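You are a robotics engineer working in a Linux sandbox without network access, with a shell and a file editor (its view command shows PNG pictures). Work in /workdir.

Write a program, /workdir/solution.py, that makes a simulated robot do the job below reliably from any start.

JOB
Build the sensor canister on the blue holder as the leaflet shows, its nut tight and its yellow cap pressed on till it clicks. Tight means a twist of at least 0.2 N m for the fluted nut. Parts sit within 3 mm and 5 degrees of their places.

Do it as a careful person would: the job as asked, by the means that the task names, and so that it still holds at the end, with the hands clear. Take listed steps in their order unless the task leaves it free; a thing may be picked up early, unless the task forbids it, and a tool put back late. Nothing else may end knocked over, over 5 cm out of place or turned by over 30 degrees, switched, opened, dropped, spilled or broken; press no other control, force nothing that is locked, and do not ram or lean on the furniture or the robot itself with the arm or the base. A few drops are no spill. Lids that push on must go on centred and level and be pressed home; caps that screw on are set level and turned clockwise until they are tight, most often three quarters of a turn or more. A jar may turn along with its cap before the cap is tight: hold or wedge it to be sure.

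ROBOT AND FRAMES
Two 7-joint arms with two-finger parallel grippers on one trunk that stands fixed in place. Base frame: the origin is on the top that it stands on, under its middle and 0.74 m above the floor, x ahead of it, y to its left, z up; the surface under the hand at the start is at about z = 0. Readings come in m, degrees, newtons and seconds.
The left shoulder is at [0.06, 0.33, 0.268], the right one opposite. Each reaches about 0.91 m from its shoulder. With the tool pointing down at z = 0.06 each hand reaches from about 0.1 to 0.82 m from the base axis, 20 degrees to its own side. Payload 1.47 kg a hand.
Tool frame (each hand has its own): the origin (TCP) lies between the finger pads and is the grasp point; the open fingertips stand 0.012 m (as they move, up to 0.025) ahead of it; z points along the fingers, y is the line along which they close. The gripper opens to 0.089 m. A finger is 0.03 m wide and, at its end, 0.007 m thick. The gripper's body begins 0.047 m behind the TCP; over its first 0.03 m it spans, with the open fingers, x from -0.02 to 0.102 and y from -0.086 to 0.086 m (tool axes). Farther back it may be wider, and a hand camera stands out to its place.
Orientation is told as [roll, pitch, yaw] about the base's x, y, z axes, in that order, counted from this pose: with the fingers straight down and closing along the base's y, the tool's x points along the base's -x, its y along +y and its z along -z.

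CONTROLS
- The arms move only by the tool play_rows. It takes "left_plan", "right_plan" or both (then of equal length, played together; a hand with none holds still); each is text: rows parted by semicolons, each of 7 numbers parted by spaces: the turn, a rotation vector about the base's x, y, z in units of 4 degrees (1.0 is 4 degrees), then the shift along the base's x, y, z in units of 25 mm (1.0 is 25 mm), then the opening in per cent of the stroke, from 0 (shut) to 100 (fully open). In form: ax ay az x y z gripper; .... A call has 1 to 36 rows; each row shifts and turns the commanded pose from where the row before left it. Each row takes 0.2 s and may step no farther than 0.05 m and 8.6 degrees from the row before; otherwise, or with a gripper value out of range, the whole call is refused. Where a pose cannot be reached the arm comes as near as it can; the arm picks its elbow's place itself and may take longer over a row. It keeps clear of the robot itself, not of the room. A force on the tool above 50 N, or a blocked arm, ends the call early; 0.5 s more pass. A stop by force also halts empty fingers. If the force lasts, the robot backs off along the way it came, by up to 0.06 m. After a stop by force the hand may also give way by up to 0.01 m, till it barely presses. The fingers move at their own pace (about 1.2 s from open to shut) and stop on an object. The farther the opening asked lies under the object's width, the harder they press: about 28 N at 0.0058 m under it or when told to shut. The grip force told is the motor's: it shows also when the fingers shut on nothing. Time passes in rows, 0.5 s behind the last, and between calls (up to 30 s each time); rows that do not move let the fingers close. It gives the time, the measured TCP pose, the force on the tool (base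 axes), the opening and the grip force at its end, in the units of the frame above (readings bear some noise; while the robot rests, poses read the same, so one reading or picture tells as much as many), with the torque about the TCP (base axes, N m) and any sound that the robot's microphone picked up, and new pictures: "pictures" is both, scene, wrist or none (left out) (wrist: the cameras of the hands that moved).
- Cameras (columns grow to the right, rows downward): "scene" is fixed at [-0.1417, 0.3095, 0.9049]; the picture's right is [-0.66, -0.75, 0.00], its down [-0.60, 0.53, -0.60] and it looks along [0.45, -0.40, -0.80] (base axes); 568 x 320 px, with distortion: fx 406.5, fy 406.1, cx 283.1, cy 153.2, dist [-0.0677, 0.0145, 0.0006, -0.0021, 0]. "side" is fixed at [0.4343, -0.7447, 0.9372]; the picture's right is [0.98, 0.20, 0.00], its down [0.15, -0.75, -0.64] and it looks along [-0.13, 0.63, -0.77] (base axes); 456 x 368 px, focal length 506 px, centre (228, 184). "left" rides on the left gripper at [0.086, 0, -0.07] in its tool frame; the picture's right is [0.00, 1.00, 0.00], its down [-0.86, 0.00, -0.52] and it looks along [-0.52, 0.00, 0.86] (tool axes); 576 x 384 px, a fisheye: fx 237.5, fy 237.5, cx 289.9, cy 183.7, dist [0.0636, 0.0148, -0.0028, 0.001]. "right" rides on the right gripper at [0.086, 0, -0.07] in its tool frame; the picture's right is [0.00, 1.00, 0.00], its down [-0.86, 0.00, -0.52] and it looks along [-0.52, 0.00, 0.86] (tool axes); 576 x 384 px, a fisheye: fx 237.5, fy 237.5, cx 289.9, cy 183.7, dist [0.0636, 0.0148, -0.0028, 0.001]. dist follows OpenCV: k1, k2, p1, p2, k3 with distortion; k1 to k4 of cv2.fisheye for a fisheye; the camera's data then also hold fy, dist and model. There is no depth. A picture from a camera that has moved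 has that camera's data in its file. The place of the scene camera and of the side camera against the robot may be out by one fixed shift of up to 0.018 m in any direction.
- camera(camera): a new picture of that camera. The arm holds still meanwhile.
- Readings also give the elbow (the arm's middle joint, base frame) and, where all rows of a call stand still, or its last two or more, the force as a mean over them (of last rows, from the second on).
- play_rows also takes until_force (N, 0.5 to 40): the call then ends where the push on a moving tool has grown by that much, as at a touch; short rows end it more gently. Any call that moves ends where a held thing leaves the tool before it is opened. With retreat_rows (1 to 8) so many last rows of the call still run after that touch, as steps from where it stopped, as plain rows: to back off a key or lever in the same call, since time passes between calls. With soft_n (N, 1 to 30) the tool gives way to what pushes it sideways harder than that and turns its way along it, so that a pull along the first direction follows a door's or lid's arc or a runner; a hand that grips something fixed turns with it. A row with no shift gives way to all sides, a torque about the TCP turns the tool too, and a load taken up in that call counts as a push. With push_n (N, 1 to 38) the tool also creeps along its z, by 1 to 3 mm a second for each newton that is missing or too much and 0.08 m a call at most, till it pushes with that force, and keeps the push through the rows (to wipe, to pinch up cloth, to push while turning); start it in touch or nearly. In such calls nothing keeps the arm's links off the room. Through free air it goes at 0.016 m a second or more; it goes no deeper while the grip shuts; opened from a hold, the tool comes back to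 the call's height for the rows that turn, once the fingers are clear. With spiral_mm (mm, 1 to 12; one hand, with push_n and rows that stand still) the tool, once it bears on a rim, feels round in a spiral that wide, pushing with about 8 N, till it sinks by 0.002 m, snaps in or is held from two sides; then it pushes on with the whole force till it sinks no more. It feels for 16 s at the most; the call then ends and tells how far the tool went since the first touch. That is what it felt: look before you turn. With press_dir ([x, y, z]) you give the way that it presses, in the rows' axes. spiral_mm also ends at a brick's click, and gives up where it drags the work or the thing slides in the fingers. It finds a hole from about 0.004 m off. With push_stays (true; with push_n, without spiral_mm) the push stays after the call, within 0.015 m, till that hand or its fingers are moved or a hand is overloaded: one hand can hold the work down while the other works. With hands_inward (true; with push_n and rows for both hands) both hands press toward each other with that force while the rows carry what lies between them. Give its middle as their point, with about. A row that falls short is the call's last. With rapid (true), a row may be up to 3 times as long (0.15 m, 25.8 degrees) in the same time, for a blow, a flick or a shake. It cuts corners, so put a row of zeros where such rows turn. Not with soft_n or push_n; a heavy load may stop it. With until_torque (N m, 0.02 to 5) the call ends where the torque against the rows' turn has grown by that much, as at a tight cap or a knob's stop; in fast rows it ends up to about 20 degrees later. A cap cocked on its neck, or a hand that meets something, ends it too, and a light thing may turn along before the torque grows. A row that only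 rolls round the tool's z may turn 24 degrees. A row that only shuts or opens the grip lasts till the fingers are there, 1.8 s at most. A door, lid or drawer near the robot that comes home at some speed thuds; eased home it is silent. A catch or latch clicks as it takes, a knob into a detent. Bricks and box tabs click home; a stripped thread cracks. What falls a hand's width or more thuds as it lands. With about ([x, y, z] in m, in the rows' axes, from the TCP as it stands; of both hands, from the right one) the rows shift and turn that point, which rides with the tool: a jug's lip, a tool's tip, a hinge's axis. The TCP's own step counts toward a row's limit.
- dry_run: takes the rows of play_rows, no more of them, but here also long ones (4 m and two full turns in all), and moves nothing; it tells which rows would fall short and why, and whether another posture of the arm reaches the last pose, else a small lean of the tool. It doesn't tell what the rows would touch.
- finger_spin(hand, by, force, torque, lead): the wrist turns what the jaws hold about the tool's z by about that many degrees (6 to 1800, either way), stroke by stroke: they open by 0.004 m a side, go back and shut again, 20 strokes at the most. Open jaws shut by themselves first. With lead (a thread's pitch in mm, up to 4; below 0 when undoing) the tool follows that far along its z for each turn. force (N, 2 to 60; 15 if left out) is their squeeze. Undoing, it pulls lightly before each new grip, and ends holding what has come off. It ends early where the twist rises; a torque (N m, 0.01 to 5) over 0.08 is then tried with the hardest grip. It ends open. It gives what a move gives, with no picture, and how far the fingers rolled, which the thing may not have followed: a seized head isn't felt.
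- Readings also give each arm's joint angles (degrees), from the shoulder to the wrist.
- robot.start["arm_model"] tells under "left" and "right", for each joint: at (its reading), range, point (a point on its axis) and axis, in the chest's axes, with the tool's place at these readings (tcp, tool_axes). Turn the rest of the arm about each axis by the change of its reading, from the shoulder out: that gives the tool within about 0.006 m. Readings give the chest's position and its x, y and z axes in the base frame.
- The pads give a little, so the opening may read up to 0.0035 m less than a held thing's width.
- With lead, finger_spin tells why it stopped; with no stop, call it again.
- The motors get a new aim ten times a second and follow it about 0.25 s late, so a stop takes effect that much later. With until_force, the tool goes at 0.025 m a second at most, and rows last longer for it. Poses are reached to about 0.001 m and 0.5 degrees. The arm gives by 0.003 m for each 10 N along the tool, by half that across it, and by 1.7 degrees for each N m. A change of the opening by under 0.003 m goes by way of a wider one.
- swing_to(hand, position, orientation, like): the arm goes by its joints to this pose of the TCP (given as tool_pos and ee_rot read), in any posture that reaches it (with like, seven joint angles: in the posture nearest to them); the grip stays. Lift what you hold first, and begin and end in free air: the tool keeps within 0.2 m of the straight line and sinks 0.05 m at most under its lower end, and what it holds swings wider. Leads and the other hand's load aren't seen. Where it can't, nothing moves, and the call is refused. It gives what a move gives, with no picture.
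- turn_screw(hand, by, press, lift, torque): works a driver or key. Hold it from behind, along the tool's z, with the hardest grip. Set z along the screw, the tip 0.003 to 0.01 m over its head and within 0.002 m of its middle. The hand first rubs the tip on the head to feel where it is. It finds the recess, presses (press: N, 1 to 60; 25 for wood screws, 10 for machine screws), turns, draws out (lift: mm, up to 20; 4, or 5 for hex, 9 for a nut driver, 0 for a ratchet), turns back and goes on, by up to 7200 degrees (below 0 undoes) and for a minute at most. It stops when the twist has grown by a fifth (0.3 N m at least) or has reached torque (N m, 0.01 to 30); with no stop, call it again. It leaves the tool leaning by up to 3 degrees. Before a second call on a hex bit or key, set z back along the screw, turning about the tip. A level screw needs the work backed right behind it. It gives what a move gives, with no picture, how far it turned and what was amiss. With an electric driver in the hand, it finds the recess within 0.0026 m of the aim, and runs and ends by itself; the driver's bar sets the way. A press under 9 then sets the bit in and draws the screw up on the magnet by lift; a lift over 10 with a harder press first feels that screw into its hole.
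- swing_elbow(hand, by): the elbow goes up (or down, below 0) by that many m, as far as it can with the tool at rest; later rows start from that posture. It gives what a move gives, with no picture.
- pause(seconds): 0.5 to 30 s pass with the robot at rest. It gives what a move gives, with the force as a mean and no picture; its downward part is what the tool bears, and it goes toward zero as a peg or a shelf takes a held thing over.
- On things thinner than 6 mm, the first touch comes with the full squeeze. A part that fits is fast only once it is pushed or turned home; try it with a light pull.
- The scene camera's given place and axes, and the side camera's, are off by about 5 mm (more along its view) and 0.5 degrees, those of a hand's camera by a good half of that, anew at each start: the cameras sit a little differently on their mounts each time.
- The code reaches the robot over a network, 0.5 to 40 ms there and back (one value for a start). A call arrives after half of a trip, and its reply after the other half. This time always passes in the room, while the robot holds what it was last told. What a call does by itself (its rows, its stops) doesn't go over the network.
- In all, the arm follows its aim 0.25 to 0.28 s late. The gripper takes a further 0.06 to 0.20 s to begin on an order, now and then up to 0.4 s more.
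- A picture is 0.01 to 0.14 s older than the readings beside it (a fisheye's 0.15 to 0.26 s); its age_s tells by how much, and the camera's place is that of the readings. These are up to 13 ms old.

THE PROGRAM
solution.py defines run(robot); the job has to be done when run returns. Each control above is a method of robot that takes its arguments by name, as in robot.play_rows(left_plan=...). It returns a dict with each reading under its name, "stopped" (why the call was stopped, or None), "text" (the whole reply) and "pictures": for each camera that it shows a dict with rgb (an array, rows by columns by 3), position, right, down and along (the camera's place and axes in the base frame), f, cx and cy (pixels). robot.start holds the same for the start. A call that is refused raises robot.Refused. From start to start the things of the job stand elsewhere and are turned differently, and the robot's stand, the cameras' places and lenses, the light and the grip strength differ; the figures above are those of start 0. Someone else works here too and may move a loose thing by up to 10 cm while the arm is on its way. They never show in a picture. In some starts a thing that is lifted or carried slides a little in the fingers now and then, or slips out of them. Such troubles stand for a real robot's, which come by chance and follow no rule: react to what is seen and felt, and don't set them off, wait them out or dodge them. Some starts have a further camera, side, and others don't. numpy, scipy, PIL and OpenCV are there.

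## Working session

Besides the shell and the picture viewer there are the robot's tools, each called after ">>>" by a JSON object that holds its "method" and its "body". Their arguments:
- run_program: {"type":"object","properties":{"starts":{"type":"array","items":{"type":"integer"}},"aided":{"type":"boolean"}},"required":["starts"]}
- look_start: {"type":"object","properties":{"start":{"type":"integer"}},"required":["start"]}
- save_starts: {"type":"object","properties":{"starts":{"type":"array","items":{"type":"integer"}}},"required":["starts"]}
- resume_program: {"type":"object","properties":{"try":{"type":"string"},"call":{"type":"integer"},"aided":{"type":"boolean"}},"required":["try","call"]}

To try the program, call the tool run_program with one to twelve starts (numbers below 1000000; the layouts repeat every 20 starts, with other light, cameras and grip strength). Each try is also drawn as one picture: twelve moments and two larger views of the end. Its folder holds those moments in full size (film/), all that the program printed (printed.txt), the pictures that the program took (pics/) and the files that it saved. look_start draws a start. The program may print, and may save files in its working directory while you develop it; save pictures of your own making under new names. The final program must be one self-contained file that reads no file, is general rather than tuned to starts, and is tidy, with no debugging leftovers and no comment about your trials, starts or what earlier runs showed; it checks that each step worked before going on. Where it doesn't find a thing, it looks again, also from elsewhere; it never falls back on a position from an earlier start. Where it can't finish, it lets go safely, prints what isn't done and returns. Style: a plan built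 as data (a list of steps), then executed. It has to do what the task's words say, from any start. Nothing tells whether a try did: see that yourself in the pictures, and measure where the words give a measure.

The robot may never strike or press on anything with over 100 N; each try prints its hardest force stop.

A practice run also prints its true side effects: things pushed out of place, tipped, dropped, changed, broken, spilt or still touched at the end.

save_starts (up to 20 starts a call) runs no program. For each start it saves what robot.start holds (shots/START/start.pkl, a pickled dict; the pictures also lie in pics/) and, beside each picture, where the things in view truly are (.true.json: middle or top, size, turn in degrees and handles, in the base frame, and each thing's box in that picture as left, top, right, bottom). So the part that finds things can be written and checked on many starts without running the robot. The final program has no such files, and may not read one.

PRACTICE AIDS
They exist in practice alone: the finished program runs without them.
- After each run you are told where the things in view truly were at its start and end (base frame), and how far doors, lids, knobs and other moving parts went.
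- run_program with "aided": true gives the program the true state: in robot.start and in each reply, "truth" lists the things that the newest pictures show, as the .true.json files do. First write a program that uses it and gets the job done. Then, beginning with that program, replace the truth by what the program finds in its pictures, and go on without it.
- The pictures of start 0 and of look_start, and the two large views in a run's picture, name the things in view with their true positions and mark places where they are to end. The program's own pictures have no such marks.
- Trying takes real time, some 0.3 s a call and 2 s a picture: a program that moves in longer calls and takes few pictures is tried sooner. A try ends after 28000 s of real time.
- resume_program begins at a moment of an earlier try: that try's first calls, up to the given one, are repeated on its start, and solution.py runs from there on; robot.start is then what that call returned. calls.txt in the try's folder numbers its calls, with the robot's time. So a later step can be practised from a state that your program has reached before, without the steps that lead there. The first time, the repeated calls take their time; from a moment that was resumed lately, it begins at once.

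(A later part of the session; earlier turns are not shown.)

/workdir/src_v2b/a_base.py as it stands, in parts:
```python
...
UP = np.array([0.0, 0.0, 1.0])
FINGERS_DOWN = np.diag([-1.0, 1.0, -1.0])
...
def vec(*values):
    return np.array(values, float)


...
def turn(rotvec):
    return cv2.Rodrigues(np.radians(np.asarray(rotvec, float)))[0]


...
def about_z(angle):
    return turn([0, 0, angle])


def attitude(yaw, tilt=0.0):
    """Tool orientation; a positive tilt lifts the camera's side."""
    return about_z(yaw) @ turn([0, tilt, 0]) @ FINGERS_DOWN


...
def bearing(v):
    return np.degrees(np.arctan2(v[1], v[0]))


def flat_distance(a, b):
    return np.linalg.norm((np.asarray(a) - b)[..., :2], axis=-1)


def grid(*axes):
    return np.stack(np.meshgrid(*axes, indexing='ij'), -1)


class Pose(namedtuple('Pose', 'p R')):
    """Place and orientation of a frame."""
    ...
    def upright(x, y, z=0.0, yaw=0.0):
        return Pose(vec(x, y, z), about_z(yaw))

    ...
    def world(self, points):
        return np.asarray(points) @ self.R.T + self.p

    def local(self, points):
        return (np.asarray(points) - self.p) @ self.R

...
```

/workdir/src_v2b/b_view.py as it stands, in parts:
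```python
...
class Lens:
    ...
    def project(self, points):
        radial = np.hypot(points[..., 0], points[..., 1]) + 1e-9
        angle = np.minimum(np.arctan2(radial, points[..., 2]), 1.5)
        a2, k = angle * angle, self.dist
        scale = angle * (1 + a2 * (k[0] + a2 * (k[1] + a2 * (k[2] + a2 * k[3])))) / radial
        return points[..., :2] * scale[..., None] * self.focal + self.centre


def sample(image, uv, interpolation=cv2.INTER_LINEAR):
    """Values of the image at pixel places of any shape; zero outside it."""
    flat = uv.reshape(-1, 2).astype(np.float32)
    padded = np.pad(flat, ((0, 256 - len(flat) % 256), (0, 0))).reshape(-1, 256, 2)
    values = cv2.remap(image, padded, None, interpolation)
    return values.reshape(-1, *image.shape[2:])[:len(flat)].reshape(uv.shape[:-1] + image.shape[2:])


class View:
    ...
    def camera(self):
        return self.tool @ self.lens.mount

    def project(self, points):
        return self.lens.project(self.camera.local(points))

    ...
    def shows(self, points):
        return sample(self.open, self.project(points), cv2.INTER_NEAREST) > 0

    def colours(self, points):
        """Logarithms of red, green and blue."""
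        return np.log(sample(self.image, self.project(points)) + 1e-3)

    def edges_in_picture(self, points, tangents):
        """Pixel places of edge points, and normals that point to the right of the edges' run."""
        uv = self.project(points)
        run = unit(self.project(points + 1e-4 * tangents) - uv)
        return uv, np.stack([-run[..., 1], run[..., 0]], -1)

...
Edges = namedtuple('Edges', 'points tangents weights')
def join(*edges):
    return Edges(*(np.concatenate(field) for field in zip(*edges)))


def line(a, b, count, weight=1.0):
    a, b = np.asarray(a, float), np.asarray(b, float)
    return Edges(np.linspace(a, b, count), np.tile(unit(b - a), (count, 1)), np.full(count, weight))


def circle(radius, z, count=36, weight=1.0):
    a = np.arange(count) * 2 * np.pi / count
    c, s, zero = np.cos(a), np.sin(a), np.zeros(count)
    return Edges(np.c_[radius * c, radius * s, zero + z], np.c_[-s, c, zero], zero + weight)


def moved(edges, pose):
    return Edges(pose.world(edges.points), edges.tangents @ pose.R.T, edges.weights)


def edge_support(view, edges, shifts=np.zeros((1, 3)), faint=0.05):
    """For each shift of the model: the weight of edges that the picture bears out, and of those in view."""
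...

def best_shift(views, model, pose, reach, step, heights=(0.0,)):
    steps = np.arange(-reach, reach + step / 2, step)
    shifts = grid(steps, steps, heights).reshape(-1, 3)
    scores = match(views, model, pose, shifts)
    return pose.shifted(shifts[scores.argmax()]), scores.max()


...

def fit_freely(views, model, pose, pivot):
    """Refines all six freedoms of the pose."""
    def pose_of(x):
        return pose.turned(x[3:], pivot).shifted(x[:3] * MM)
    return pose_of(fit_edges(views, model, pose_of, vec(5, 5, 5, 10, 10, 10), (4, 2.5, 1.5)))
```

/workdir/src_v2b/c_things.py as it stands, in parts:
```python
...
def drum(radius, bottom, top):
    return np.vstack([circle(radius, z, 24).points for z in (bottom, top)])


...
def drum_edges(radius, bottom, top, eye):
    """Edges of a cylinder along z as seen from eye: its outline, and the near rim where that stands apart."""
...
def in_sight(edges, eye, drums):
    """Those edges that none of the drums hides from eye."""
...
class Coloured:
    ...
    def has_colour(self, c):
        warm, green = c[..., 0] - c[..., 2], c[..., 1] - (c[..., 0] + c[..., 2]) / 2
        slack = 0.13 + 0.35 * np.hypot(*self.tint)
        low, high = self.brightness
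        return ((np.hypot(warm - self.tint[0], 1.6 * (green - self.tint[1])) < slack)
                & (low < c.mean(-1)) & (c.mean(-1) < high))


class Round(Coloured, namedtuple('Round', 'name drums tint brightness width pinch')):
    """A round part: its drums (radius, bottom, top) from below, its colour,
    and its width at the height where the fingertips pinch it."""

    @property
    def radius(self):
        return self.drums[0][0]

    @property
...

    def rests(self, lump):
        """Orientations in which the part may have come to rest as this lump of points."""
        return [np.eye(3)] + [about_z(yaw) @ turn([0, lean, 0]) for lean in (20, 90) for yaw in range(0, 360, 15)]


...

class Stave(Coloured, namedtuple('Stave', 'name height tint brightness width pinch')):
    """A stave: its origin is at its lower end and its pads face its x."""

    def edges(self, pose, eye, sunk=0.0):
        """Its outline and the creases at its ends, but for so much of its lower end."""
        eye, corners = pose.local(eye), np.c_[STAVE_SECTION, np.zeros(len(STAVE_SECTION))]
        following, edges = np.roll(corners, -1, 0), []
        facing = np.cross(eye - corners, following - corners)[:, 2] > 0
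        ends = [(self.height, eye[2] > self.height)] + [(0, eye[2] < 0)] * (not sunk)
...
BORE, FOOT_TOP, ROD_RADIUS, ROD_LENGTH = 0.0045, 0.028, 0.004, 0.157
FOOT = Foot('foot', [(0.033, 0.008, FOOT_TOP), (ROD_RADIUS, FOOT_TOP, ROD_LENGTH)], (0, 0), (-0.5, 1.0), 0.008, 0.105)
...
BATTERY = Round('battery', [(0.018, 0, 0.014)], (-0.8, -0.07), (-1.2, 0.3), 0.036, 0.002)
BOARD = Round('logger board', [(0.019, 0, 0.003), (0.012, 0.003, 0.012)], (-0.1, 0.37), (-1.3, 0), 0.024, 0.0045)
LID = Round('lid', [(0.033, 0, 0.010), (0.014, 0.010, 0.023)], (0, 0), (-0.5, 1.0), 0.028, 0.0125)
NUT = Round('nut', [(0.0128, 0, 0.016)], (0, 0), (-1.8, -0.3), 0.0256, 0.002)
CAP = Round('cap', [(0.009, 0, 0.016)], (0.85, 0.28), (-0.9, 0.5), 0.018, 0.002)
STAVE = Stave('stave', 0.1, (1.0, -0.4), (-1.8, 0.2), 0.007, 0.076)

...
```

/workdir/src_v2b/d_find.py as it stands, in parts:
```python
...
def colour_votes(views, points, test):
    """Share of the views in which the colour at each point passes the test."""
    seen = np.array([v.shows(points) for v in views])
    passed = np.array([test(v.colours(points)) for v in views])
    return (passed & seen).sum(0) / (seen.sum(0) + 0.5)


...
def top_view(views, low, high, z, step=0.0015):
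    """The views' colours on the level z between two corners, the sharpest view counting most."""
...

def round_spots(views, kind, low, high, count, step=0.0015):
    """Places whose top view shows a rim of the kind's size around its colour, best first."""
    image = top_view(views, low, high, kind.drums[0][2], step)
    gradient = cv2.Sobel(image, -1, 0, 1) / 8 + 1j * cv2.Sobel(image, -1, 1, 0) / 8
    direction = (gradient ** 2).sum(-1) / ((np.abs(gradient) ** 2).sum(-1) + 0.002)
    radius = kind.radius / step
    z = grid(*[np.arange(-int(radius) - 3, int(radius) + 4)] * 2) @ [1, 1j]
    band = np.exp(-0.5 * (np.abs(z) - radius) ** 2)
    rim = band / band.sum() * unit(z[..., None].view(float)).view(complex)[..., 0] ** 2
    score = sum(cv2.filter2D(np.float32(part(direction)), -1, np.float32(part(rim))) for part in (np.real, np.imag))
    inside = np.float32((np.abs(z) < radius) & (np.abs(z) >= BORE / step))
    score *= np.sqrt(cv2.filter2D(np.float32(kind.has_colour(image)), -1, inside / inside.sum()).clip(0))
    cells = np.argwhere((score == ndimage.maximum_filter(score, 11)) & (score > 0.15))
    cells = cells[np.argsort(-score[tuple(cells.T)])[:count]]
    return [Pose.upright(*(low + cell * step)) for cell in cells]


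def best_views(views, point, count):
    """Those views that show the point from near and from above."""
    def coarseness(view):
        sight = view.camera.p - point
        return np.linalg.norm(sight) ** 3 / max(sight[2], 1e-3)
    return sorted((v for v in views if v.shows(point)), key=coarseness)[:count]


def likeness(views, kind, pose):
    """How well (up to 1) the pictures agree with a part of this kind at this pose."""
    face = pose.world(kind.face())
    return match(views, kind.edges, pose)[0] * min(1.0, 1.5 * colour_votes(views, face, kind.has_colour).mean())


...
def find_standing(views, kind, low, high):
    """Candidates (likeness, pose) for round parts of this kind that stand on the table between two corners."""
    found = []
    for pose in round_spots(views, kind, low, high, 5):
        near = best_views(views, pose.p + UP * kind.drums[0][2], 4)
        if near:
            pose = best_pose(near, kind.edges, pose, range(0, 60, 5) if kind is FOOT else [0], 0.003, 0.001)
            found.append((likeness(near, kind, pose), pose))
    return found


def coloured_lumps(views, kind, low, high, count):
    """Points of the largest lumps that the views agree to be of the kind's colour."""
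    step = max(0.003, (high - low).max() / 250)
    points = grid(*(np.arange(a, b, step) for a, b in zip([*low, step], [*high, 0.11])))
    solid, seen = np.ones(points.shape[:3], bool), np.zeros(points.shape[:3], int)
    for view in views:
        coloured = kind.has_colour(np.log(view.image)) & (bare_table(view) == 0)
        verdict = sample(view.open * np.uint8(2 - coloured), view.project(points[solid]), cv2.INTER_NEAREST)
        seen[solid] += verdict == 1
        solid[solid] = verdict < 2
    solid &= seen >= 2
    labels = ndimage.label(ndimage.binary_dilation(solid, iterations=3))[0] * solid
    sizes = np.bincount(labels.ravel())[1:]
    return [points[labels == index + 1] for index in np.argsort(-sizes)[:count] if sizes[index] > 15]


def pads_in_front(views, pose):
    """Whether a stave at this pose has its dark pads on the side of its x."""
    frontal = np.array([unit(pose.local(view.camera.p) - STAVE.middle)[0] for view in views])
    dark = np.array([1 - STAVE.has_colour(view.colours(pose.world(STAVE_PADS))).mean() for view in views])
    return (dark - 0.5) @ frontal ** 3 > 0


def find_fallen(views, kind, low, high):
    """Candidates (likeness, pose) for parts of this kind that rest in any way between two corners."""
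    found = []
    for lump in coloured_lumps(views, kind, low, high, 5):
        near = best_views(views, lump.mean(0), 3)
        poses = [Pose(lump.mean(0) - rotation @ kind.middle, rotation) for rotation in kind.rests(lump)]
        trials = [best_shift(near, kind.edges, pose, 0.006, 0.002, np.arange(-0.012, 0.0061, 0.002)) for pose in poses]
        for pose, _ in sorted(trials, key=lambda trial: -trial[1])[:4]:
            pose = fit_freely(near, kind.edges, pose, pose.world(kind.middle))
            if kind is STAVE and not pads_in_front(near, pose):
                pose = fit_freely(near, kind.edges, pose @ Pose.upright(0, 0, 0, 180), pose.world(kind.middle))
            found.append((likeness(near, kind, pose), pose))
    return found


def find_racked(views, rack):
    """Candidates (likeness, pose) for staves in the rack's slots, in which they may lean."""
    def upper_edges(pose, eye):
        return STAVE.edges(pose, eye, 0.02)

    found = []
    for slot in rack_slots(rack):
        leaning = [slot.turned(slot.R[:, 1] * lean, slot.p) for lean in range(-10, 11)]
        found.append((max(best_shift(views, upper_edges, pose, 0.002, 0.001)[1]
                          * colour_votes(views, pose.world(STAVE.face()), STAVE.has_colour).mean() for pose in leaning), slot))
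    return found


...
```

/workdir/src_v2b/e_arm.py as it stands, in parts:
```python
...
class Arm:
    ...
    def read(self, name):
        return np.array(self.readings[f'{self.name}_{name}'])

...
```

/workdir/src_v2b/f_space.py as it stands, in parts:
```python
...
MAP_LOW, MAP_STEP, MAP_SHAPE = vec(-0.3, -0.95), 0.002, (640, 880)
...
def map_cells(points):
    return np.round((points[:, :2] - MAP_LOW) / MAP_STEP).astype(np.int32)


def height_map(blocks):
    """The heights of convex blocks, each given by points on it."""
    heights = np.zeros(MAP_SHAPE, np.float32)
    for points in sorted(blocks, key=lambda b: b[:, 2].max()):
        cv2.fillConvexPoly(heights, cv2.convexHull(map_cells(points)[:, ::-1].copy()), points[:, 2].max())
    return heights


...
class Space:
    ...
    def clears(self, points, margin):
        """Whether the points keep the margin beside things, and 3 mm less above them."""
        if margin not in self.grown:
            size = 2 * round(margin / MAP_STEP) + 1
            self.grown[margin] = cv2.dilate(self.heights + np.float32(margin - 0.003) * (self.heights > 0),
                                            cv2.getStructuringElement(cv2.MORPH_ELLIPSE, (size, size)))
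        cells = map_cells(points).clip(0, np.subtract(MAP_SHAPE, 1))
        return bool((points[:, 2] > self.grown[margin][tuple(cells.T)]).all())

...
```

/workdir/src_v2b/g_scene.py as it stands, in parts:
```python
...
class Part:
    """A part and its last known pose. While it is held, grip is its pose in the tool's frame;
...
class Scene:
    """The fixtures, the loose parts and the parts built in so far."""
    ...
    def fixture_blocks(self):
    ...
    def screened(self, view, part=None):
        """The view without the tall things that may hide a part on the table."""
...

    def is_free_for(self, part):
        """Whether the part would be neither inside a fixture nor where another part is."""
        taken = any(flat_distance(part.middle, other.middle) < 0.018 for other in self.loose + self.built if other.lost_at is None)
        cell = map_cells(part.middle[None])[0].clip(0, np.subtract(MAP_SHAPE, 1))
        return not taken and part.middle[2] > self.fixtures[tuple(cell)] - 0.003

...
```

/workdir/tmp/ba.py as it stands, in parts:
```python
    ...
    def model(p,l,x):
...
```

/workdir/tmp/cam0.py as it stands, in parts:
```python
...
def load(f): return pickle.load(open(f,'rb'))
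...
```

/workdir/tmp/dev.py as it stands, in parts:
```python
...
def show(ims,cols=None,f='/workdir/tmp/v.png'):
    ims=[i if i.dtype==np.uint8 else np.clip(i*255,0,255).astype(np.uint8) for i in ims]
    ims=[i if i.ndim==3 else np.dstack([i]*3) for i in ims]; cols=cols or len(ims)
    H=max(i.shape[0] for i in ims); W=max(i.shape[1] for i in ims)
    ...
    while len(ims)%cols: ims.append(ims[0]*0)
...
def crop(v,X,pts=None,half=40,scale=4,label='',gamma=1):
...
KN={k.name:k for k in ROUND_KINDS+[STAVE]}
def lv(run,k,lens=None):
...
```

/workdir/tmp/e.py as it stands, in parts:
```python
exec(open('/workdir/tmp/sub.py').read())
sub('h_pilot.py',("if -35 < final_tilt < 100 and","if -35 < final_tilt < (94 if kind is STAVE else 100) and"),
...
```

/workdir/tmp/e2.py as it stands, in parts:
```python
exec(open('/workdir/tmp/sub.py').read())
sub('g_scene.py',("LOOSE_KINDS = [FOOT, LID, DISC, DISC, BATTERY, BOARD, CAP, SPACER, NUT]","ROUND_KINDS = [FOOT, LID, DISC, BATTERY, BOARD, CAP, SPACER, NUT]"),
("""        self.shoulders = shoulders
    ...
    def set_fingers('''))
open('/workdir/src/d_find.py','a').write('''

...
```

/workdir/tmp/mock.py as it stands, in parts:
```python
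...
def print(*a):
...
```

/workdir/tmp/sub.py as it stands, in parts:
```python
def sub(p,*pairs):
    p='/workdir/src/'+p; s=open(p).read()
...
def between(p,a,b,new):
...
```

View /workdir/tmp/v.png

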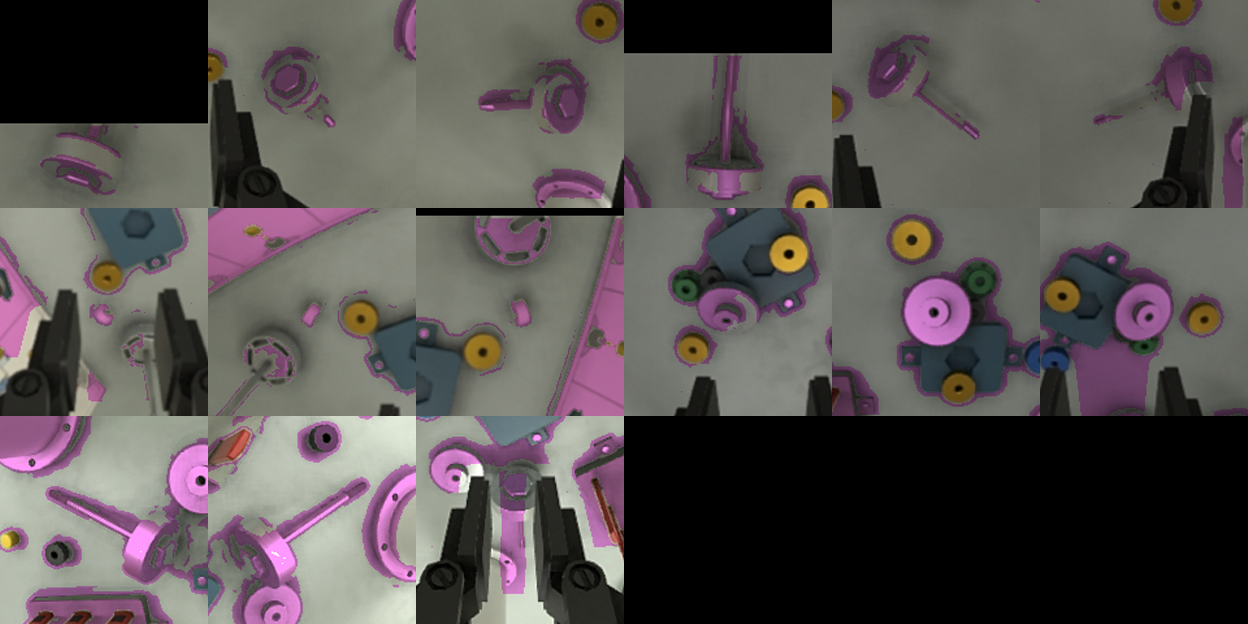

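```bash
cd /workdir && cat > tmp/e1.py <<'E'
exec(open('/workdir/tmp/sub.py').read())
between('c_things.py',"class Round(Coloured","class Stave(",'''class Round(Coloured, namedtuple('Round', 'name drums tint brightness width pinch under', defaults=[None])):
    """A round part: its drums (radius, bottom, top) from below, its colour, and its width at the height where
    the fingertips pinch it. If its ends differ, fingertips that come from its underside pinch it up to under."""

    @property
    def body(self):
        return max(self.drums)

    @property
    def radius(self):
        return self.body[0]

    @property
    def height(self):
        return self.drums[-1][2]

    @property
    def middle(self):
        return UP * np.mean(self.body[1:])

    def marks(self, eye):
        """Edges on the end that faces eye."""
        if eye[2] > 0:
            return circle(BORE, self.height, 16, float(self is not CAP))
        return join(circle(BORE, 0, 16), circle(self.radius - 0.0025, 0, 36, float(self is LID)))

    def edges(self, pose, eye):
        eye = pose.local(eye)
        edges = join(self.marks(eye), *(drum_edges(*size, eye) for size in self.drums))
        return moved(in_sight(edges, eye, self.drums), pose)

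    def blocks(self):
        return [drum(*size) for size in self.drums]

    def face(self):
        """Points at which the part shows its colour."""
        radius, _, top = self.drums[-1]
        return circle((radius + BORE) / 2, top, 16).points

    def rests(self):
        """Orientations in which the part may come to rest."""
        ends = (0, 180) if self.under else (0,)
        return ([leaning(0, lean) for lean in ends] + [leaning(yaw, 90) for yaw in range(0, 180 * len(ends), 12)]
                + [leaning(yaw, lean + 20) for lean in ends for yaw in range(0, 360, 30)])


class Foot(Round):
    """The foot: a drum with six slots, the first on its x axis, and the rod."""

    def marks(self, eye):
        arc = circle(0.030, FOOT_TOP, 60)
        slot = join(line([0.0214, -0.009, FOOT_TOP], [0.0214, 0.009, FOOT_TOP], 5),
                    Edges(*(field[[-3, -1, 1, 3]] for field in arc)),
                    *(line([0.0235, y, FOOT_TOP], [0.026, y, FOOT_TOP], 2) for y in (-0.0118, 0.0118)))
        return join(*(moved(slot, Pose.upright(0, 0, 0, yaw)) for yaw in range(0, 360, 60)))

    def blocks(self):
        return [drum(0.0175, 0, 0.008), drum(*self.body)] + [
            drum(ROD_RADIUS, z, min(z + 0.02, ROD_LENGTH)) for z in np.arange(FOOT_TOP, ROD_LENGTH, 0.02)]

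    def face(self):
        return circle(0.013, FOOT_TOP, 16).points

    def rests(self):
        return ([about_z(yaw) for yaw in range(0, 60, 10)]
                + [leaning(yaw, lean) for lean in (15, 90, 103) for yaw in range(0, 360, 5)])


''')
between('c_things.py',"\n    def rests(self, lump):\n        axis","\n\nBORE,","")
sub('c_things.py',
 ("0.024, 0.0045)","0.024, 0.0045, 0.006)"),("0.028, 0.0125)","0.028, 0.0125, 0.011)"),
 ("[(0.0128, 0, 0.016)], (0, 0), (-1.8, -0.3), 0.0256, 0.002)","[(0.009, 0, 0.004), (0.0128, 0.004, 0.016)], (0, 0), (-1.8, -0.3), 0.0256, 0.002, 0.0095)"),
 ("0.018, 0.002)","0.018, 0.002, 0.007)"))
sub('a_base.py',('''def attitude(yaw, tilt=0.0):
    """Tool orientation; a positive tilt lifts the camera's side."""
    return about_z(yaw) @ turn([0, tilt, 0]) @ FINGERS_DOWN
''','''def leaning(yaw, lean):
    return about_z(yaw) @ turn([0, lean, 0])


def attitude(yaw, tilt=0.0):
    """Tool orientation; a positive tilt lifts the camera's side."""
    return leaning(yaw, tilt) @ FINGERS_DOWN
'''))
sub('b_view.py',('''def best_shift(''','''def evidence(views, model, pose):
    """The weight of the model's edges that are found less that of the missing ones: to tell models apart."""
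    borne, seen = sum(np.array(edge_support(v, model(pose, v.camera.p))) for v in views)
    return float(borne[0] - 0.4 * seen[0])


def best_shift('''))
sub('d_find.py',
('''def round_spots(views''','''def edge_directions(log_image, faint):
    """The doubled direction of the edge at each pixel: complex numbers, short where the edge is faint."""
    gradient = cv2.Sobel(log_image, -1, 0, 1) / 8 + 1j * cv2.Sobel(log_image, -1, 1, 0) / 8
    return (gradient ** 2).sum(-1) / ((np.abs(gradient) ** 2).sum(-1) + faint)


def peaks(score, spacing, least, count):
    """Indices of the highest peaks of a map."""
    cells = np.argwhere((score == ndimage.maximum_filter(score, spacing)) & (score > least))
    return cells[np.argsort(-score[tuple(cells.T)])[:count]]


def round_spots(views'''),
('''    image = top_view(views, low, high, kind.drums[0][2], step)
    gradient = cv2.Sobel(image, -1, 0, 1) / 8 + 1j * cv2.Sobel(image, -1, 1, 0) / 8
    direction = (gradient ** 2).sum(-1) / ((np.abs(gradient) ** 2).sum(-1) + 0.002)
    radius = kind.radius / step
''','''    image = top_view(views, low, high, kind.body[2], step)
    direction, radius = edge_directions(image, 0.002), kind.radius / step
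'''),
('''    cells = np.argwhere((score == ndimage.maximum_filter(score, 11)) & (score > 0.15))
    cells = cells[np.argsort(-score[tuple(cells.T)])[:count]]
    return [Pose.upright(*(low + cell * step)) for cell in cells]
''','''    return [Pose.upright(*(low + cell * step)) for cell in peaks(score, 11, 0.15, count)]
'''),
("pose.p + UP * kind.drums[0][2], 4)","pose.p + UP * kind.body[2], 4)"))
between('d_find.py',"def coloured_lumps(","def pads_in_front(",'''def resting(kind, rotation, place):
    """The pose in which a part of this orientation has its middle over the place and its lowest point on it."""
    lowest = (np.vstack(kind.blocks()) @ rotation[2]).min()
    return Pose(place - (*(rotation @ kind.middle)[:2], lowest), rotation)


def body_spots(views, kind, places, count):
    """Of a grid of places, those over which the views show the body of a round part, flat or on its side."""
    def body_edges(pose, eye):
        return moved(in_sight(drum_edges(*kind.body, pose.local(eye)), pose.local(eye), [kind.body]), pose)

    fields = {}
    for view in views:
        field = edge_directions(np.log(view.image), 0.001).T.conj() * view.open.T
        fields[view] = cv2.GaussianBlur(np.float32([-field.real, -field.imag]).T.copy(), (0, 0), 0.8)
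    rotations = [leaning(0, 0), leaning(0, 180)] + [leaning(yaw, 90) for yaw in range(0, 180, 12)]
    score = np.zeros(places.shape[:2])
    for i, j in product(range(0, places.shape[0], 32), range(0, places.shape[1], 32)):
        tile, tile_score = places[i:i + 32, j:j + 32], score[i:i + 32, j:j + 32]
        centre = tile.mean((0, 1))
        near = best_views(views, centre, 4)
        for rotation in rotations * (len(near) > 1):
            pose = resting(kind, rotation, centre)
            colour = sum(colour_votes(near, tile - centre + point, kind.has_colour) for point in pose.world(kind.face()[::4]))
            likely, borne, total = colour > 1, 0, 5
            for view in near * bool(likely.any()):
                edges = body_edges(pose, view.camera.p)
                normals = view.edges_in_picture(edges.points, edges.tangents)[1] @ [1, 1j]
                found = sample(fields[view], view.project(edges.points + (tile[likely] - centre)[:, None])) @ [1, 1j]
                borne, total = borne + (found * normals.conj() ** 2).real @ edges.weights, total + edges.weights.sum()
            tile_score[likely] = np.maximum(tile_score[likely], borne / total)
    return places[tuple(peaks(score, 7, 0.05, count).T)]


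def find_resting(views, kind, places):
    """Candidates (likeness, pose) for round parts of this kind that rest in any way on a grid of places."""
    found = []
    for place in body_spots(views, kind, places, 6):
        near = best_views(views, place, 4)
        poses = [best_shift(near, kind.edges, resting(kind, rotation, place), 0.0045, 0.0015)[0] for rotation in kind.rests()]
        poses = sorted(poses, key=lambda pose: -evidence(near, kind.edges, pose))[:4]
        poses = [fit_freely(near, kind.edges, pose, pose.world(kind.middle), 1, 2) for pose in poses]
        pose = max(poses, key=lambda pose: evidence(near, kind.edges, pose))
        found.append((likeness(near, kind, pose), pose))
    return found


def red_lumps(views, low, high, count):
    """Points of the largest lumps that the views agree to be of the staves' colour."""
    step = max(0.003, (high - low).max() / 250)
    points = grid(*(np.arange(a, b, step) for a, b in zip([*low, step], [*high, 0.11])))
    solid, seen = np.ones(points.shape[:3], bool), np.zeros(points.shape[:3], int)
    for view in views:
        coloured = STAVE.has_colour(np.log(view.image))
        verdict = sample(view.open * np.uint8(2 - coloured), view.project(points[solid]), cv2.INTER_NEAREST)
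        seen[solid] += verdict == 1
        solid[solid] = verdict < 2
    solid &= seen >= 2
    labels = ndimage.label(ndimage.binary_dilation(solid, iterations=3))[0] * solid
    sizes = np.bincount(labels.ravel())[1:]
    return [points[labels == index + 1] for index in np.argsort(-sizes)[:count] if sizes[index] > 15]


''')
between('d_find.py',"def find_fallen(","def find_racked(",'''def find_fallen_staves(views, low, high):
    """Candidates (likeness, pose) for staves that rest in any way between two corners."""
    found = []
    for lump in red_lumps(views, low, high, 5):
        middle = lump.mean(0)
        near, axis = best_views(views, middle, 3), np.linalg.svd(lump - middle, full_matrices=False)[2][0]
        axis *= np.copysign(1, axis[2])
        rotations = [leaning(bearing(axis), np.degrees(np.arccos(axis[2]))) @ about_z(roll) for roll in range(0, 360, 15)]
        trials = [best_shift(near, STAVE.edges, Pose(middle - rotation @ STAVE.middle, rotation), 0.006, 0.002,
                             np.arange(-0.012, 0.0061, 0.002)) for rotation in rotations]
        for pose, _ in sorted(trials, key=lambda trial: -trial[1])[:4]:
            pose = fit_freely(near, STAVE.edges, pose, middle, 5, 10)
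            if not pads_in_front(near, pose):
                pose = fit_freely(near, STAVE.edges, pose @ Pose.upright(0, 0, 0, 180), middle, 5, 10)
            found.append((likeness(near, STAVE, pose), pose))
    return found


''')
sub('b_view.py',('''def fit_freely(views, model, pose, pivot):
    """Refines all six freedoms of the pose."""''','''def fit_freely(views, model, pose, pivot, height_mm, lean):
    """Refines all six freedoms of the pose, whose height and lean are known to about so much."""'''),
("vec(5, 5, 5, 10, 10, 10)","vec(5, 5, height_mm, lean, lean, 10)"))
sub('g_scene.py',('''    def is_free_for(''','''    def supports(self, low, high):
        """A grid of places between two corners, on the table or on top of the low things that stand on it."""
        places = grid(np.arange(low[0], high[0], 0.003), np.arange(low[1], high[1], 0.003), [0.0])[:, :, 0]
        heights = self.fixtures[tuple(map_cells(places.reshape(-1, 3)).T)].reshape(places.shape[:2])
        return places + UP * (heights * (heights < 0.03))[..., None]

    def is_free_for('''))
sub('f_space.py',("    return np.round((points[:, :2] - MAP_LOW) / MAP_STEP).astype(np.int32)","    return np.round((points[:, :2] - MAP_LOW) / MAP_STEP).clip(0, np.subtract(MAP_SHAPE, 1)).astype(np.int32)"),
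("        cells = map_cells(points).clip(0, np.subtract(MAP_SHAPE, 1))\n        return bool((points[:, 2] > self.grown[margin][tuple(cells.T)]).all())","        return bool((points[:, 2] > self.grown[margin][tuple(map_cells(points).T)]).all())"))
sub('g_scene.py',("        cell = map_cells(part.middle[None])[0].clip(0, np.subtract(MAP_SHAPE, 1))\n","        cell = map_cells(part.middle[None])[0]\n"))
E
python tmp/e1.py
cat > tmp/t4.py <<'E'
exec(open('/workdir/tmp/dev.py').read())
O=pickle.load(open('tmp/drops2.pkl','rb'))
def scene_of(v):
    sc=Scene([vec(.06,.33,.268),vec(.06,-.33,.268)]); d=v.d
    sc.holder,sc.rack,sc.leaflet=(Pose(*d[k]) for k in ('holder','rack','leaflet')); sc.loose=[p for p in v.loose]; sc.built=v.built
    sc.fixtures=height_map(sc.fixture_blocks()); return sc
names=sys.argv[1].split(','); RES={}
for i,o in enumerate(O):
    if not any(n in o['name'] for n in names) or not o['T'] or o['T']['centre'][2]<0: continue
    kind=KN[o['name']]; V=[lv(o['run'],k) for k in o['ks']]; sc=scene_of(V[0])
    if o['mode']==9: sc.loose=[p for p in sc.loose if p.kind is not FOOT]
    V=[sc.screened(v) for v in V]; lo,hi=o['at'][:2]-.28,o['at'][:2]+.28; t0=time.time()
    F=find_fallen_staves(V,lo,hi) if kind is STAVE else find_resting(V,kind,sc.supports(lo,hi))
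    c=lambda p:p.world(UP*kind.height/2); T=np.array(o['T']['centre'])
    F=[(s,p) for s,p in F if sc.is_free_for(Part(kind,p))]
    right=[(k,s,p) for k,(s,p) in enumerate(F) if np.linalg.norm(c(p)-T)<0.02]; wrong=max([s for s,p in F if np.linalg.norm(c(p)-T)>=0.02],default=0)
    txt='MISS'
    if right:
        k,s,p=max(right,key=lambda r:r[1]); txt=f"#{k} s{s:.2f} err {np.round((c(p)-T)*1000).astype(int)} lean {p.lean:.0f}"; RES[i]=p
        if kind is STAVE: txt+=f" x_z {p.R[2,0]:.2f}"
    print(i,o['name'][-5:],f"d{flat_distance(T,o['at'])*1000:.0f} z{T[2]*1000:.0f} tilt {o['T']['tilt']}:",txt,f"| wrong {wrong:.2f} t{time.time()-t0:.0f}",flush=True)
E
(python tmp/t4.py cap,nut,spacer,stave > tmp/o1.txt 2>&1 & python tmp/t4.py foot,lid,board > tmp/o2.txt 2>&1; wait); sort -k2,2 -s tmp/o1.txt tmp/o2.txt
```

```text
Still running in the background as job /tmp/bash_jobs.1000/4a2b584d96e2 (pid 6935).
```

```bash
cd /workdir && cat tmp/o1.txt tmp/o2.txt
```

```text
0 cap d1 z8 tilt 0: #0 s0.83 err [ 0  0 -1] lean 1 | wrong 0.00 t19
1 nut d131 z8 tilt 180: #0 s0.76 err [0 0 0] lean 178 | wrong 0.00 t23
2 pacer d152 z5 tilt 180: #0 s0.88 err [-1  0  0] lean 1 | wrong 0.39 t20
7 stave d169 z4 tilt 90: MISS | wrong 0.00 t7
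8 cap d150 z9 tilt 91: #0 s0.53 err [ 0  1 -1] lean 90 | wrong 0.00 t12
9 nut d9 z8 tilt 0: #0 s0.78 err [0 0 3] lean 178 | wrong 0.29 t24
10 pacer d249 z5 tilt 180: #0 s0.87 err [0 0 0] lean 1 | wrong 0.00 t24
17 stave d102 z4 tilt 90: #2 s0.81 err [0 0 0] lean 90 x_z -0.99 | wrong 0.00 t3
18 cap d46 z9 tilt 91: #0 s0.44 err [-1  0 -2] lean 86 | wrong 0.13 t18
19 nut d51 z8 tilt 0: #0 s0.90 err [0 0 0] lean 4 | wrong 0.15 t22
20 pacer d8 z5 tilt 0: #0 s0.89 err [ 1 -1  0] lean 5 | wrong 0.47 t21
26 stave d90 z4 tilt 90: #0 s0.83 err [0 0 0] lean 89 x_z -0.99 | wrong 0.00 t3
28 nut d102 z13 tilt 90: MISS | wrong 0.00 t24
29 pacer d17 z5 tilt 0: MISS | wrong 0.37 t21
35 stave d138 z4 tilt 90: #2 s0.83 err [-1  0  1] lean 86 x_z -0.96 | wrong 0.00 t4
36 cap d201 z9 tilt 91: #0 s0.72 err [ 1  1 -3] lean 7 | wrong 0.00 t15
37 nut d49 z8 tilt 180: #0 s0.77 err [0 0 2] lean 175 | wrong 0.07 t20
38 pacer d133 z12 tilt 90: #3 s0.58 err [0 0 3] lean 82 | wrong 0.11 t20
45 stave d76 z4 tilt 90: #3 s0.83 err [ 1 -1 -1] lean 89 x_z 1.00 | wrong 0.00 t3
46 cap d140 z9 tilt 91: #0 s0.38 err [0 0 0] lean 87 | wrong 0.02 t19
47 nut d66 z13 tilt 90: #0 s0.68 err [0 0 0] lean 93 | wrong 0.15 t20
48 pacer d11 z5 tilt 0: #0 s0.87 err [0 0 0] lean 4 | wrong 0.45 t25
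54 stave d45 z20 tilt 90: #2 s0.71 err [-1  0 -1] lean 90 x_z 1.00 | wrong 0.00 t5
55 nut d216 z8 tilt 0: MISS | wrong 0.00 t18
56 pacer d20 z5 tilt 0: MISS | wrong 0.33 t24
63 stave d70 z6 tilt 87: MISS | wrong 0.00 t5
64 cap d157 z8 tilt 180: MISS | wrong 0.00 t13
65 nut d83 z8 tilt 0: #0 s0.84 err [1 0 0] lean 2 | wrong 0.20 t23
66 pacer d3 z5 tilt 0: #0 s0.88 err [0 0 0] lean 3 | wrong 0.38 t20
73 stave d37 z12 tilt 80: #0 s0.76 err [-1  1  3] lean 79 x_z 0.93 | wrong 0.05 t5
3 board d104 z8 tilt 6: #0 s0.79 err [0 0 0] lean 5 | wrong 0.08 t14
5 lid d71 z12 tilt 0: #0 s0.71 err [-1 -1 -1] lean 1 | wrong 0.23 t35
6 foot d2 z79 tilt 0: #0 s0.77 err [ 0  0 -1] lean 0 | wrong 0.18 t82
11 board d51 z6 tilt 180: #0 s0.88 err [0 0 0] lean 178 | wrong 0.00 t14
15 lid d56 z12 tilt 177: #0 s0.74 err [ 1  1 -5] lean 174 | wrong 0.21 t29
16 foot d209 z21 tilt 103: #1 s0.42 err [0 1 0] lean 103 | wrong 0.25 t82
21 board d28 z6 tilt 180: #0 s0.89 err [ 0 -1  0] lean 177 | wrong 0.00 t11
24 lid d49 z12 tilt 0: #0 s0.73 err [-1  0  0] lean 1 | wrong 0.00 t32
25 foot d142 z33 tilt 90: #2 s0.51 err [-2 -5 -5] lean 98 | wrong 0.27 t81
30 board d4 z20 tilt 0: #0 s0.65 err [0 0 0] lean 2 | wrong 0.02 t19
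33 lid d45 z12 tilt 0: #0 s0.65 err [0 0 0] lean 1 | wrong 0.06 t35
34 foot d1 z79 tilt 0: #0 s0.75 err [ 1  0 -1] lean 0 | wrong 0.00 t75
39 board d37 z6 tilt 0: #0 s0.80 err [0 0 1] lean 1 | wrong 0.00 t8
43 lid d19 z12 tilt 0: #0 s0.67 err [ 0  0 -1] lean 0 | wrong 0.28 t30
```

```bash
cd /workdir && kill -- -$(cat /tmp/bash_jobs.1000/4a2b584d96e2/pid); cat > tmp/t3.py <<'E'
exec(open('/workdir/tmp/dev.py').read())
exec(open('/workdir/tmp/t4.py').read().split('names=')[0].split('\n',1)[1])
ims=[]
for i in (7,63,28,29,55,56,64,36,9):
    o=O[i]; V=[lv(o['run'],k) for k in o['ks']]; sc=scene_of(V[0])
    for v in V:
        s=sc.screened(v); v.rgb=(v.rgb*np.where(s.open[...,None]>0,1,[.6,1,1])).astype(np.uint8)
        ims.append(crop(v,o['T']['centre'],None,45 if i in(7,63) else 22.5,1.5 if i in (7,63) else 3,str(i),1.3))
show(ims,9)
E
python tmp/t3.py
```

```text
(no output)
```

View /workdir/tmp/v.png

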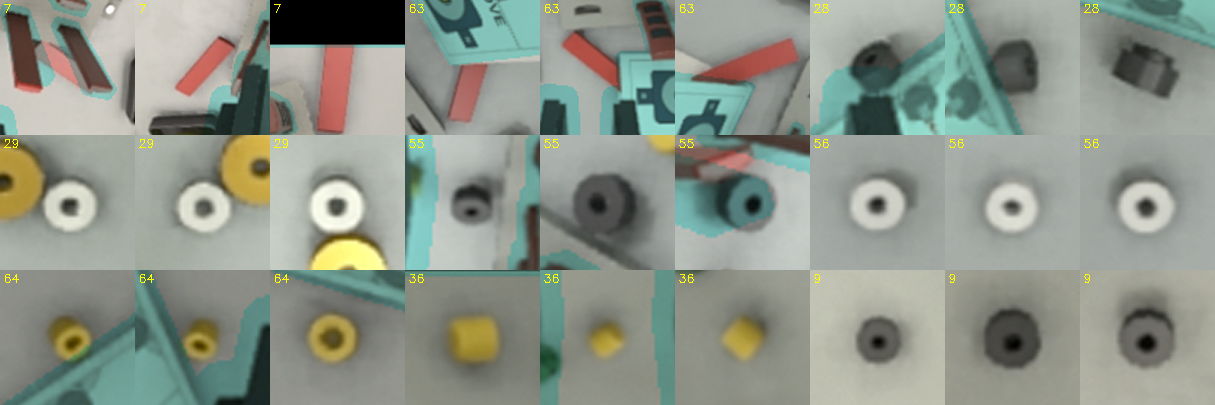

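```bash
cd /workdir && cat > tmp/t3.py <<'E'
exec(open('/workdir/tmp/dev.py').read())
exec(open('/workdir/tmp/t4.py').read().split('names=')[0].split('\n',1)[1])
import cProfile,pstats
for i in (7,63,29,56,55,28,64):
    o=O[i]; kind=KN[o['name']]; V=[lv(o['run'],k) for k in o['ks']]; sc=scene_of(V[0]); V=[sc.screened(v) for v in V]; T=np.array(o['T']['centre'])
    c=np.array([v.colours(T+vec(0.0,0.007*(kind is not STAVE),0.004)) for v in V]); print(i,o['name'],T,'warm',c[:,0]-c[:,2],'green',c[:,1]-(c[:,0]+c[:,2])/2,'br',c.mean(1),kind.has_colour(c), 'fix',sc.fixtures[tuple(map_cells(T[None])[0])])
    if kind is not STAVE:
        pr=cProfile.Profile(); pr.enable()
        S=body_spots(V,kind,sc.supports(o['at'][:2]-.28,o['at'][:2]+.28),12); pr.disable(); print((S*1000).round().astype(int).tolist())
        if i==29: pstats.Stats(pr).sort_stats('cumtime').print_stats(9)
E
python tmp/t3.py | grep -v "^$" | cut -c1-250
```

```text
7 stave [ 0.62 -0.42  0.  ] warm [0.52 0.87 0.72] green [-0.25 -0.37 -0.33] br [-0.12 -0.55 -0.31] [False  True  True] fix 2.0
63 stave [ 0.72 -0.27  0.01] warm [0.69 1.07 1.01] green [-0.32 -0.43 -0.42] br [-0.44 -0.51 -0.71] [ True  True  True] fix 2.0
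29 spacer [0.29 0.04 0.01] warm [0.06 0.06 0.05] green [-0.   -0.01 -0.01] br [0.2  0.18 0.25] [ True  True  True] fix 2.0
[[292, 36, 0], [304, -117, 0], [190, -84, 0], [343, -81, 0], [235, -183, 0], [277, 18, 0], [265, -198, 0], [76, -192, 0], [490, -138, 0], [253, -192, 0], [319, 24, 0], [316, 12, 0]]
         932206 function calls (932198 primitive calls) in 14.010 seconds
   Ordered by: cumulative time
   List reduced from 192 to 9 due to restriction <9>
   ncalls  tottime  percall  cumtime  percall filename:lineno(function)
        1    1.720    1.720   14.019   14.019 /workdir/src/d_find.py:201(body_spots)
     9820    0.061    0.000    6.086    0.001 /workdir/src/b_view.py:57(project)
      374    0.012    0.000    5.323    0.014 {built-in method builtins.sum}
     1870    0.115    0.000    5.311    0.003 /workdir/src/d_find.py:218(<genexpr>)
     1496    0.073    0.000    5.196    0.003 /workdir/src/d_find.py:9(colour_votes)
     9820    4.673    0.000    4.673    0.000 /workdir/src/b_view.py:21(project)
     8060    0.230    0.000    3.161    0.000 /workdir/src/b_view.py:29(sample)
     3536    0.087    0.000    2.120    0.001 /workdir/src/b_view.py:83(colours)
     3644    0.056    0.000    1.979    0.001 /workdir/src/b_view.py:80(shows)
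56 spacer [ 0.36 -0.07  0.01] warm [0.05 0.06 0.06] green [-0.01 -0.01 -0.01] br [0.28 0.29 0.28] [ True  True  True] fix 2.0
[[358, -70, 0], [529, -362, 0], [358, -298, 0], [352, -277, 0], [427, -100, 0], [304, -100, 0], [412, -145, 0], [376, -187, 0], [538, -277, 0], [376, -172, 0], [421, 74, 0], [286, -97, 0]]
55 nut [ 0.57 -0.35  0.01] warm [0.   0.02 0.01] green [-0.01 -0.03 -0.03] br [-0.76 -0.79 -0.29] [ True  True False] fix 2.0
[[572, -352, 0], [362, -85, 0], [305, -115, 0], [608, -229, 0], [578, -232, 0], [539, -271, 0], [545, -244, 0], [569, -250, 0], [245, -55, 0], [536, -304, 0], [368, -283, 0], [374, -184, 0]]
28 nut [ 0.45 -0.05  0.01] warm [0.04 0.01 0.01] green [-0.01 -0.02  0.01] br [-1.15 -0.94 -1.49] [ True  True  True] fix 2.0
[[280, 76, 0], [445, -50, 0], [514, -155, 0], [469, -203, 0], [184, 112, 0], [319, 7, 0], [508, -173, 0], [469, -230, 0], [247, -191, 0], [487, -173, 0], [535, -299, 0], [454, -212, 0]]
64 cap [ 0.47 -0.03  0.01] warm [0.89 1.18 0.95] green [0.29 0.4  0.31] br [-0.15 -0.41 -0.16] [ True  True  True] fix 0.0
[[368, -107, 0], [389, -116, 0], [338, -104, 14], [119, -125, 0]]
```

```bash
cd /workdir && cat > tmp/e1.py <<'E'
exec(open('/workdir/tmp/sub.py').read())
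sub('f_space.py',("    return np.round((points[:, :2] - MAP_LOW) / MAP_STEP).clip(0, np.subtract(MAP_SHAPE, 1)).astype(np.int32)\n",'''    return np.round((points[..., :2] - MAP_LOW) / MAP_STEP).astype(np.int32)


def heights_under(heights, points):
    cells = map_cells(points).clip(0, np.subtract(MAP_SHAPE, 1))
    return heights[cells[..., 0], cells[..., 1]]
'''),
("self.grown[margin][tuple(map_cells(points).T)]","heights_under(self.grown[margin], points)"))
sub('g_scene.py',("        cell = map_cells(part.middle[None])[0]\n",""),("self.fixtures[tuple(cell)]","heights_under(self.fixtures, part.middle)"))
between('g_scene.py',"    def supports(","    def is_free_for(",'''    def supports(self, low, high):
        """A grid of places between two corners, on the table or on top of a fixture."""
        places = grid(np.arange(low[0], high[0], 0.003), np.arange(low[1], high[1], 0.003), [0.0])[:, :, 0]
        return places + UP * heights_under(self.fixtures, places)[..., None]

''')
between('d_find.py',"def body_spots(","def red_lumps(",'''def body_spots(views, kind, places, count):
    """Of a grid of places, those over which the views show the body of a round part, flat or on its side."""
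    def body_edges(pose, eye):
        return moved(in_sight(drum_edges(*kind.body, pose.local(eye)), pose.local(eye), [kind.body]), pose)

    fields = [edge_directions(np.log(view.image), 0.001) * view.open for view in views]
    fields = [cv2.GaussianBlur(np.float32(np.dstack([field.real, field.imag])), (0, 0), 0.8) for field in fields]
    colour = ndimage.uniform_filter(colour_votes(views, places + UP * kind.radius / 2, kind.has_colour), 5)
    likely, score = (colour > 0.25) & (places[..., 2] < 0.03), np.zeros(colour.shape)
    tiles = grid(*map(np.arange, colour.shape)) // 32 @ [1000, 1]
    for tile in np.unique(tiles[likely]):
        cells = likely & (tiles == tile)
        centre = places[cells].mean(0)
        near = sorted(zip(views, fields), key=lambda pair: coarseness(pair[0], centre))[:4]
        for rotation in [leaning(0, 0), leaning(0, 180)] + [leaning(yaw, 90) for yaw in range(0, 180, 12)]:
            borne, total = 0, 5
            for view, field in near:
                edges = body_edges(resting(kind, rotation, centre), view.camera.p)
                normals = view.edges_in_picture(edges.points, edges.tangents)[1] @ [1, 1j]
                found = sample(field, view.project(edges.points + (places[cells] - centre)[:, None])) @ [1, 1j]
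                borne, total = borne + (found / normals ** 2).real @ edges.weights, total + edges.weights.sum()
            score[cells] = np.maximum(score[cells], borne / total)
    return places[tuple(peaks(score, 7, 0.4 * score.max(), count).T)]


def resting_pose(views, kind, place):
    """The pose of a round part that rests in some way about this place."""
    def likeliest(poses):
        return sorted(poses, key=lambda pose: -evidence(views, kind.edges, pose))

    poses = [best_shift(views, kind.edges, resting(kind, rotation, place), 0.003, 0.0015)[0] for rotation in kind.rests()]
    return likeliest([fit_freely(views, kind.edges, pose, pose.world(kind.middle), 0.3, 1) for pose in likeliest(poses)[:5]])[0]


def find_resting(views, kind, places):
    """Candidates (likeness, pose) for round parts of this kind that rest in any way on a grid of places."""
    found = []
    for place in body_spots(views, kind, places, 6):
        near = best_views(views, place, 4)
        if near:
            pose = resting_pose(near, kind, place)
            found.append((likeness(near, kind, pose), pose))
    return found


''')
between('d_find.py',"def best_views(","def likeness(",'''def coarseness(view, point):
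    sight = view.camera.p - point
    return np.linalg.norm(sight) ** 3 / max(sight[2], 1e-3)


def best_views(views, point, count):
    """Those views that show the point from near and from above."""
    return sorted((view for view in views if view.shows(point)), key=lambda view: coarseness(view, point))[:count]


''')
sub('c_things.py',("[leaning(yaw, lean) for lean in (15, 90, 103) for yaw in range(0, 360, 5)])","[leaning(yaw, lean) for lean in (15, 90, 103) for yaw in range(0, 360, 6)])"),
("(1.0, -0.4), (-1.8, 0.2), 0.007","(0.9, -0.37), (-1.8, 0.3), 0.007"))
E
python tmp/e1.py
(timeout 560 python tmp/t4.py cap,nut,spacer,stave > tmp/o1.txt 2>&1 & timeout 560 python tmp/t4.py foot,lid > tmp/o2.txt 2>&1; wait); sort -k2,2 -s tmp/o1.txt tmp/o2.txt
```

```text
0 cap d1 z8 tilt 0: #0 s0.83 err [ 0  0 -1] lean 4 | wrong 0.15 t11
8 cap d150 z9 tilt 91: #3 s0.75 err [ 0  0 -2] lean 10 | wrong 0.00 t9
18 cap d46 z9 tilt 91: #0 s0.55 err [-2  0  0] lean 20 | wrong 0.09 t6
36 cap d201 z9 tilt 91: #0 s0.72 err [ 1  0 -2] lean 9 | wrong 0.00 t8
46 cap d140 z9 tilt 91: #3 s0.62 err [-2 -3 -3] lean 20 | wrong 0.00 t10
64 cap d157 z8 tilt 180: #0 s0.89 err [0 1 1] lean 173 | wrong 0.00 t12
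6 foot d2 z79 tilt 0: MISS | wrong 0.24 t74
16 foot d209 z21 tilt 103: MISS | wrong 0.39 t67
25 foot d142 z33 tilt 90: MISS | wrong 0.27 t66
34 foot d1 z79 tilt 0: MISS | wrong 0.14 t67
44 foot d0 z79 tilt 0: MISS | wrong 0.13 t68
5 lid d71 z12 tilt 0: MISS | wrong 0.39 t32
15 lid d56 z12 tilt 177: MISS | wrong 0.19 t31
24 lid d49 z12 tilt 0: MISS | wrong 0.25 t29
33 lid d45 z12 tilt 0: MISS | wrong 0.49 t31
43 lid d19 z12 tilt 0: MISS | wrong 0.23 t31
1 nut d131 z8 tilt 180: MISS | wrong 0.32 t16
9 nut d9 z8 tilt 0: MISS | wrong 0.43 t16
19 nut d51 z8 tilt 0: MISS | wrong 0.02 t11
28 nut d102 z13 tilt 90: #2 s0.14 err [-11   6  -5] lean 20 | wrong 0.22 t13
37 nut d49 z8 tilt 180: MISS | wrong 0.33 t13
47 nut d66 z13 tilt 90: #1 s0.49 err [ 0 -1 -2] lean 16 | wrong 0.09 t13
55 nut d216 z8 tilt 0: MISS | wrong 0.27 t15
65 nut d83 z8 tilt 0: MISS | wrong 0.14 t16
2 pacer d152 z5 tilt 180: MISS | wrong 0.31 t23
10 pacer d249 z5 tilt 180: MISS | wrong 0.49 t28
20 pacer d8 z5 tilt 0: MISS | wrong 0.38 t22
29 pacer d17 z5 tilt 0: MISS | wrong 0.35 t19
38 pacer d133 z12 tilt 90: MISS | wrong 0.41 t21
48 pacer d11 z5 tilt 0: MISS | wrong 0.11 t23
56 pacer d20 z5 tilt 0: #5 s0.21 err [ 3 17  7] lean 77 | wrong 0.17 t23
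66 pacer d3 z5 tilt 0: MISS | wrong 0.40 t21
7 stave d169 z4 tilt 90: #0 s0.78 err [-1  0  0] lean 89 x_z -0.99 | wrong 0.00 t6
17 stave d102 z4 tilt 90: #1 s0.81 err [0 0 0] lean 90 x_z -0.99 | wrong 0.00 t3
26 stave d90 z4 tilt 90: #0 s0.83 err [0 0 0] lean 89 x_z -0.99 | wrong 0.00 t2
35 stave d138 z4 tilt 90: #2 s0.83 err [-1  0  1] lean 86 x_z -0.96 | wrong 0.00 t5
45 stave d76 z4 tilt 90: #2 s0.83 err [ 1  0 -1] lean 89 x_z 1.00 | wrong 0.00 t3
54 stave d45 z20 tilt 90: #1 s0.70 err [ 0  0 -1] lean 90 x_z 1.00 | wrong 0.00 t5
63 stave d70 z6 tilt 87: #2 s0.05 err [ 0 -7  3] lean 87 x_z -0.91 | wrong 0.00 t5
73 stave d37 z12 tilt 80: #1 s0.79 err [-1 -1  2] lean 78 x_z 0.91 | wrong 0.00 t6
```

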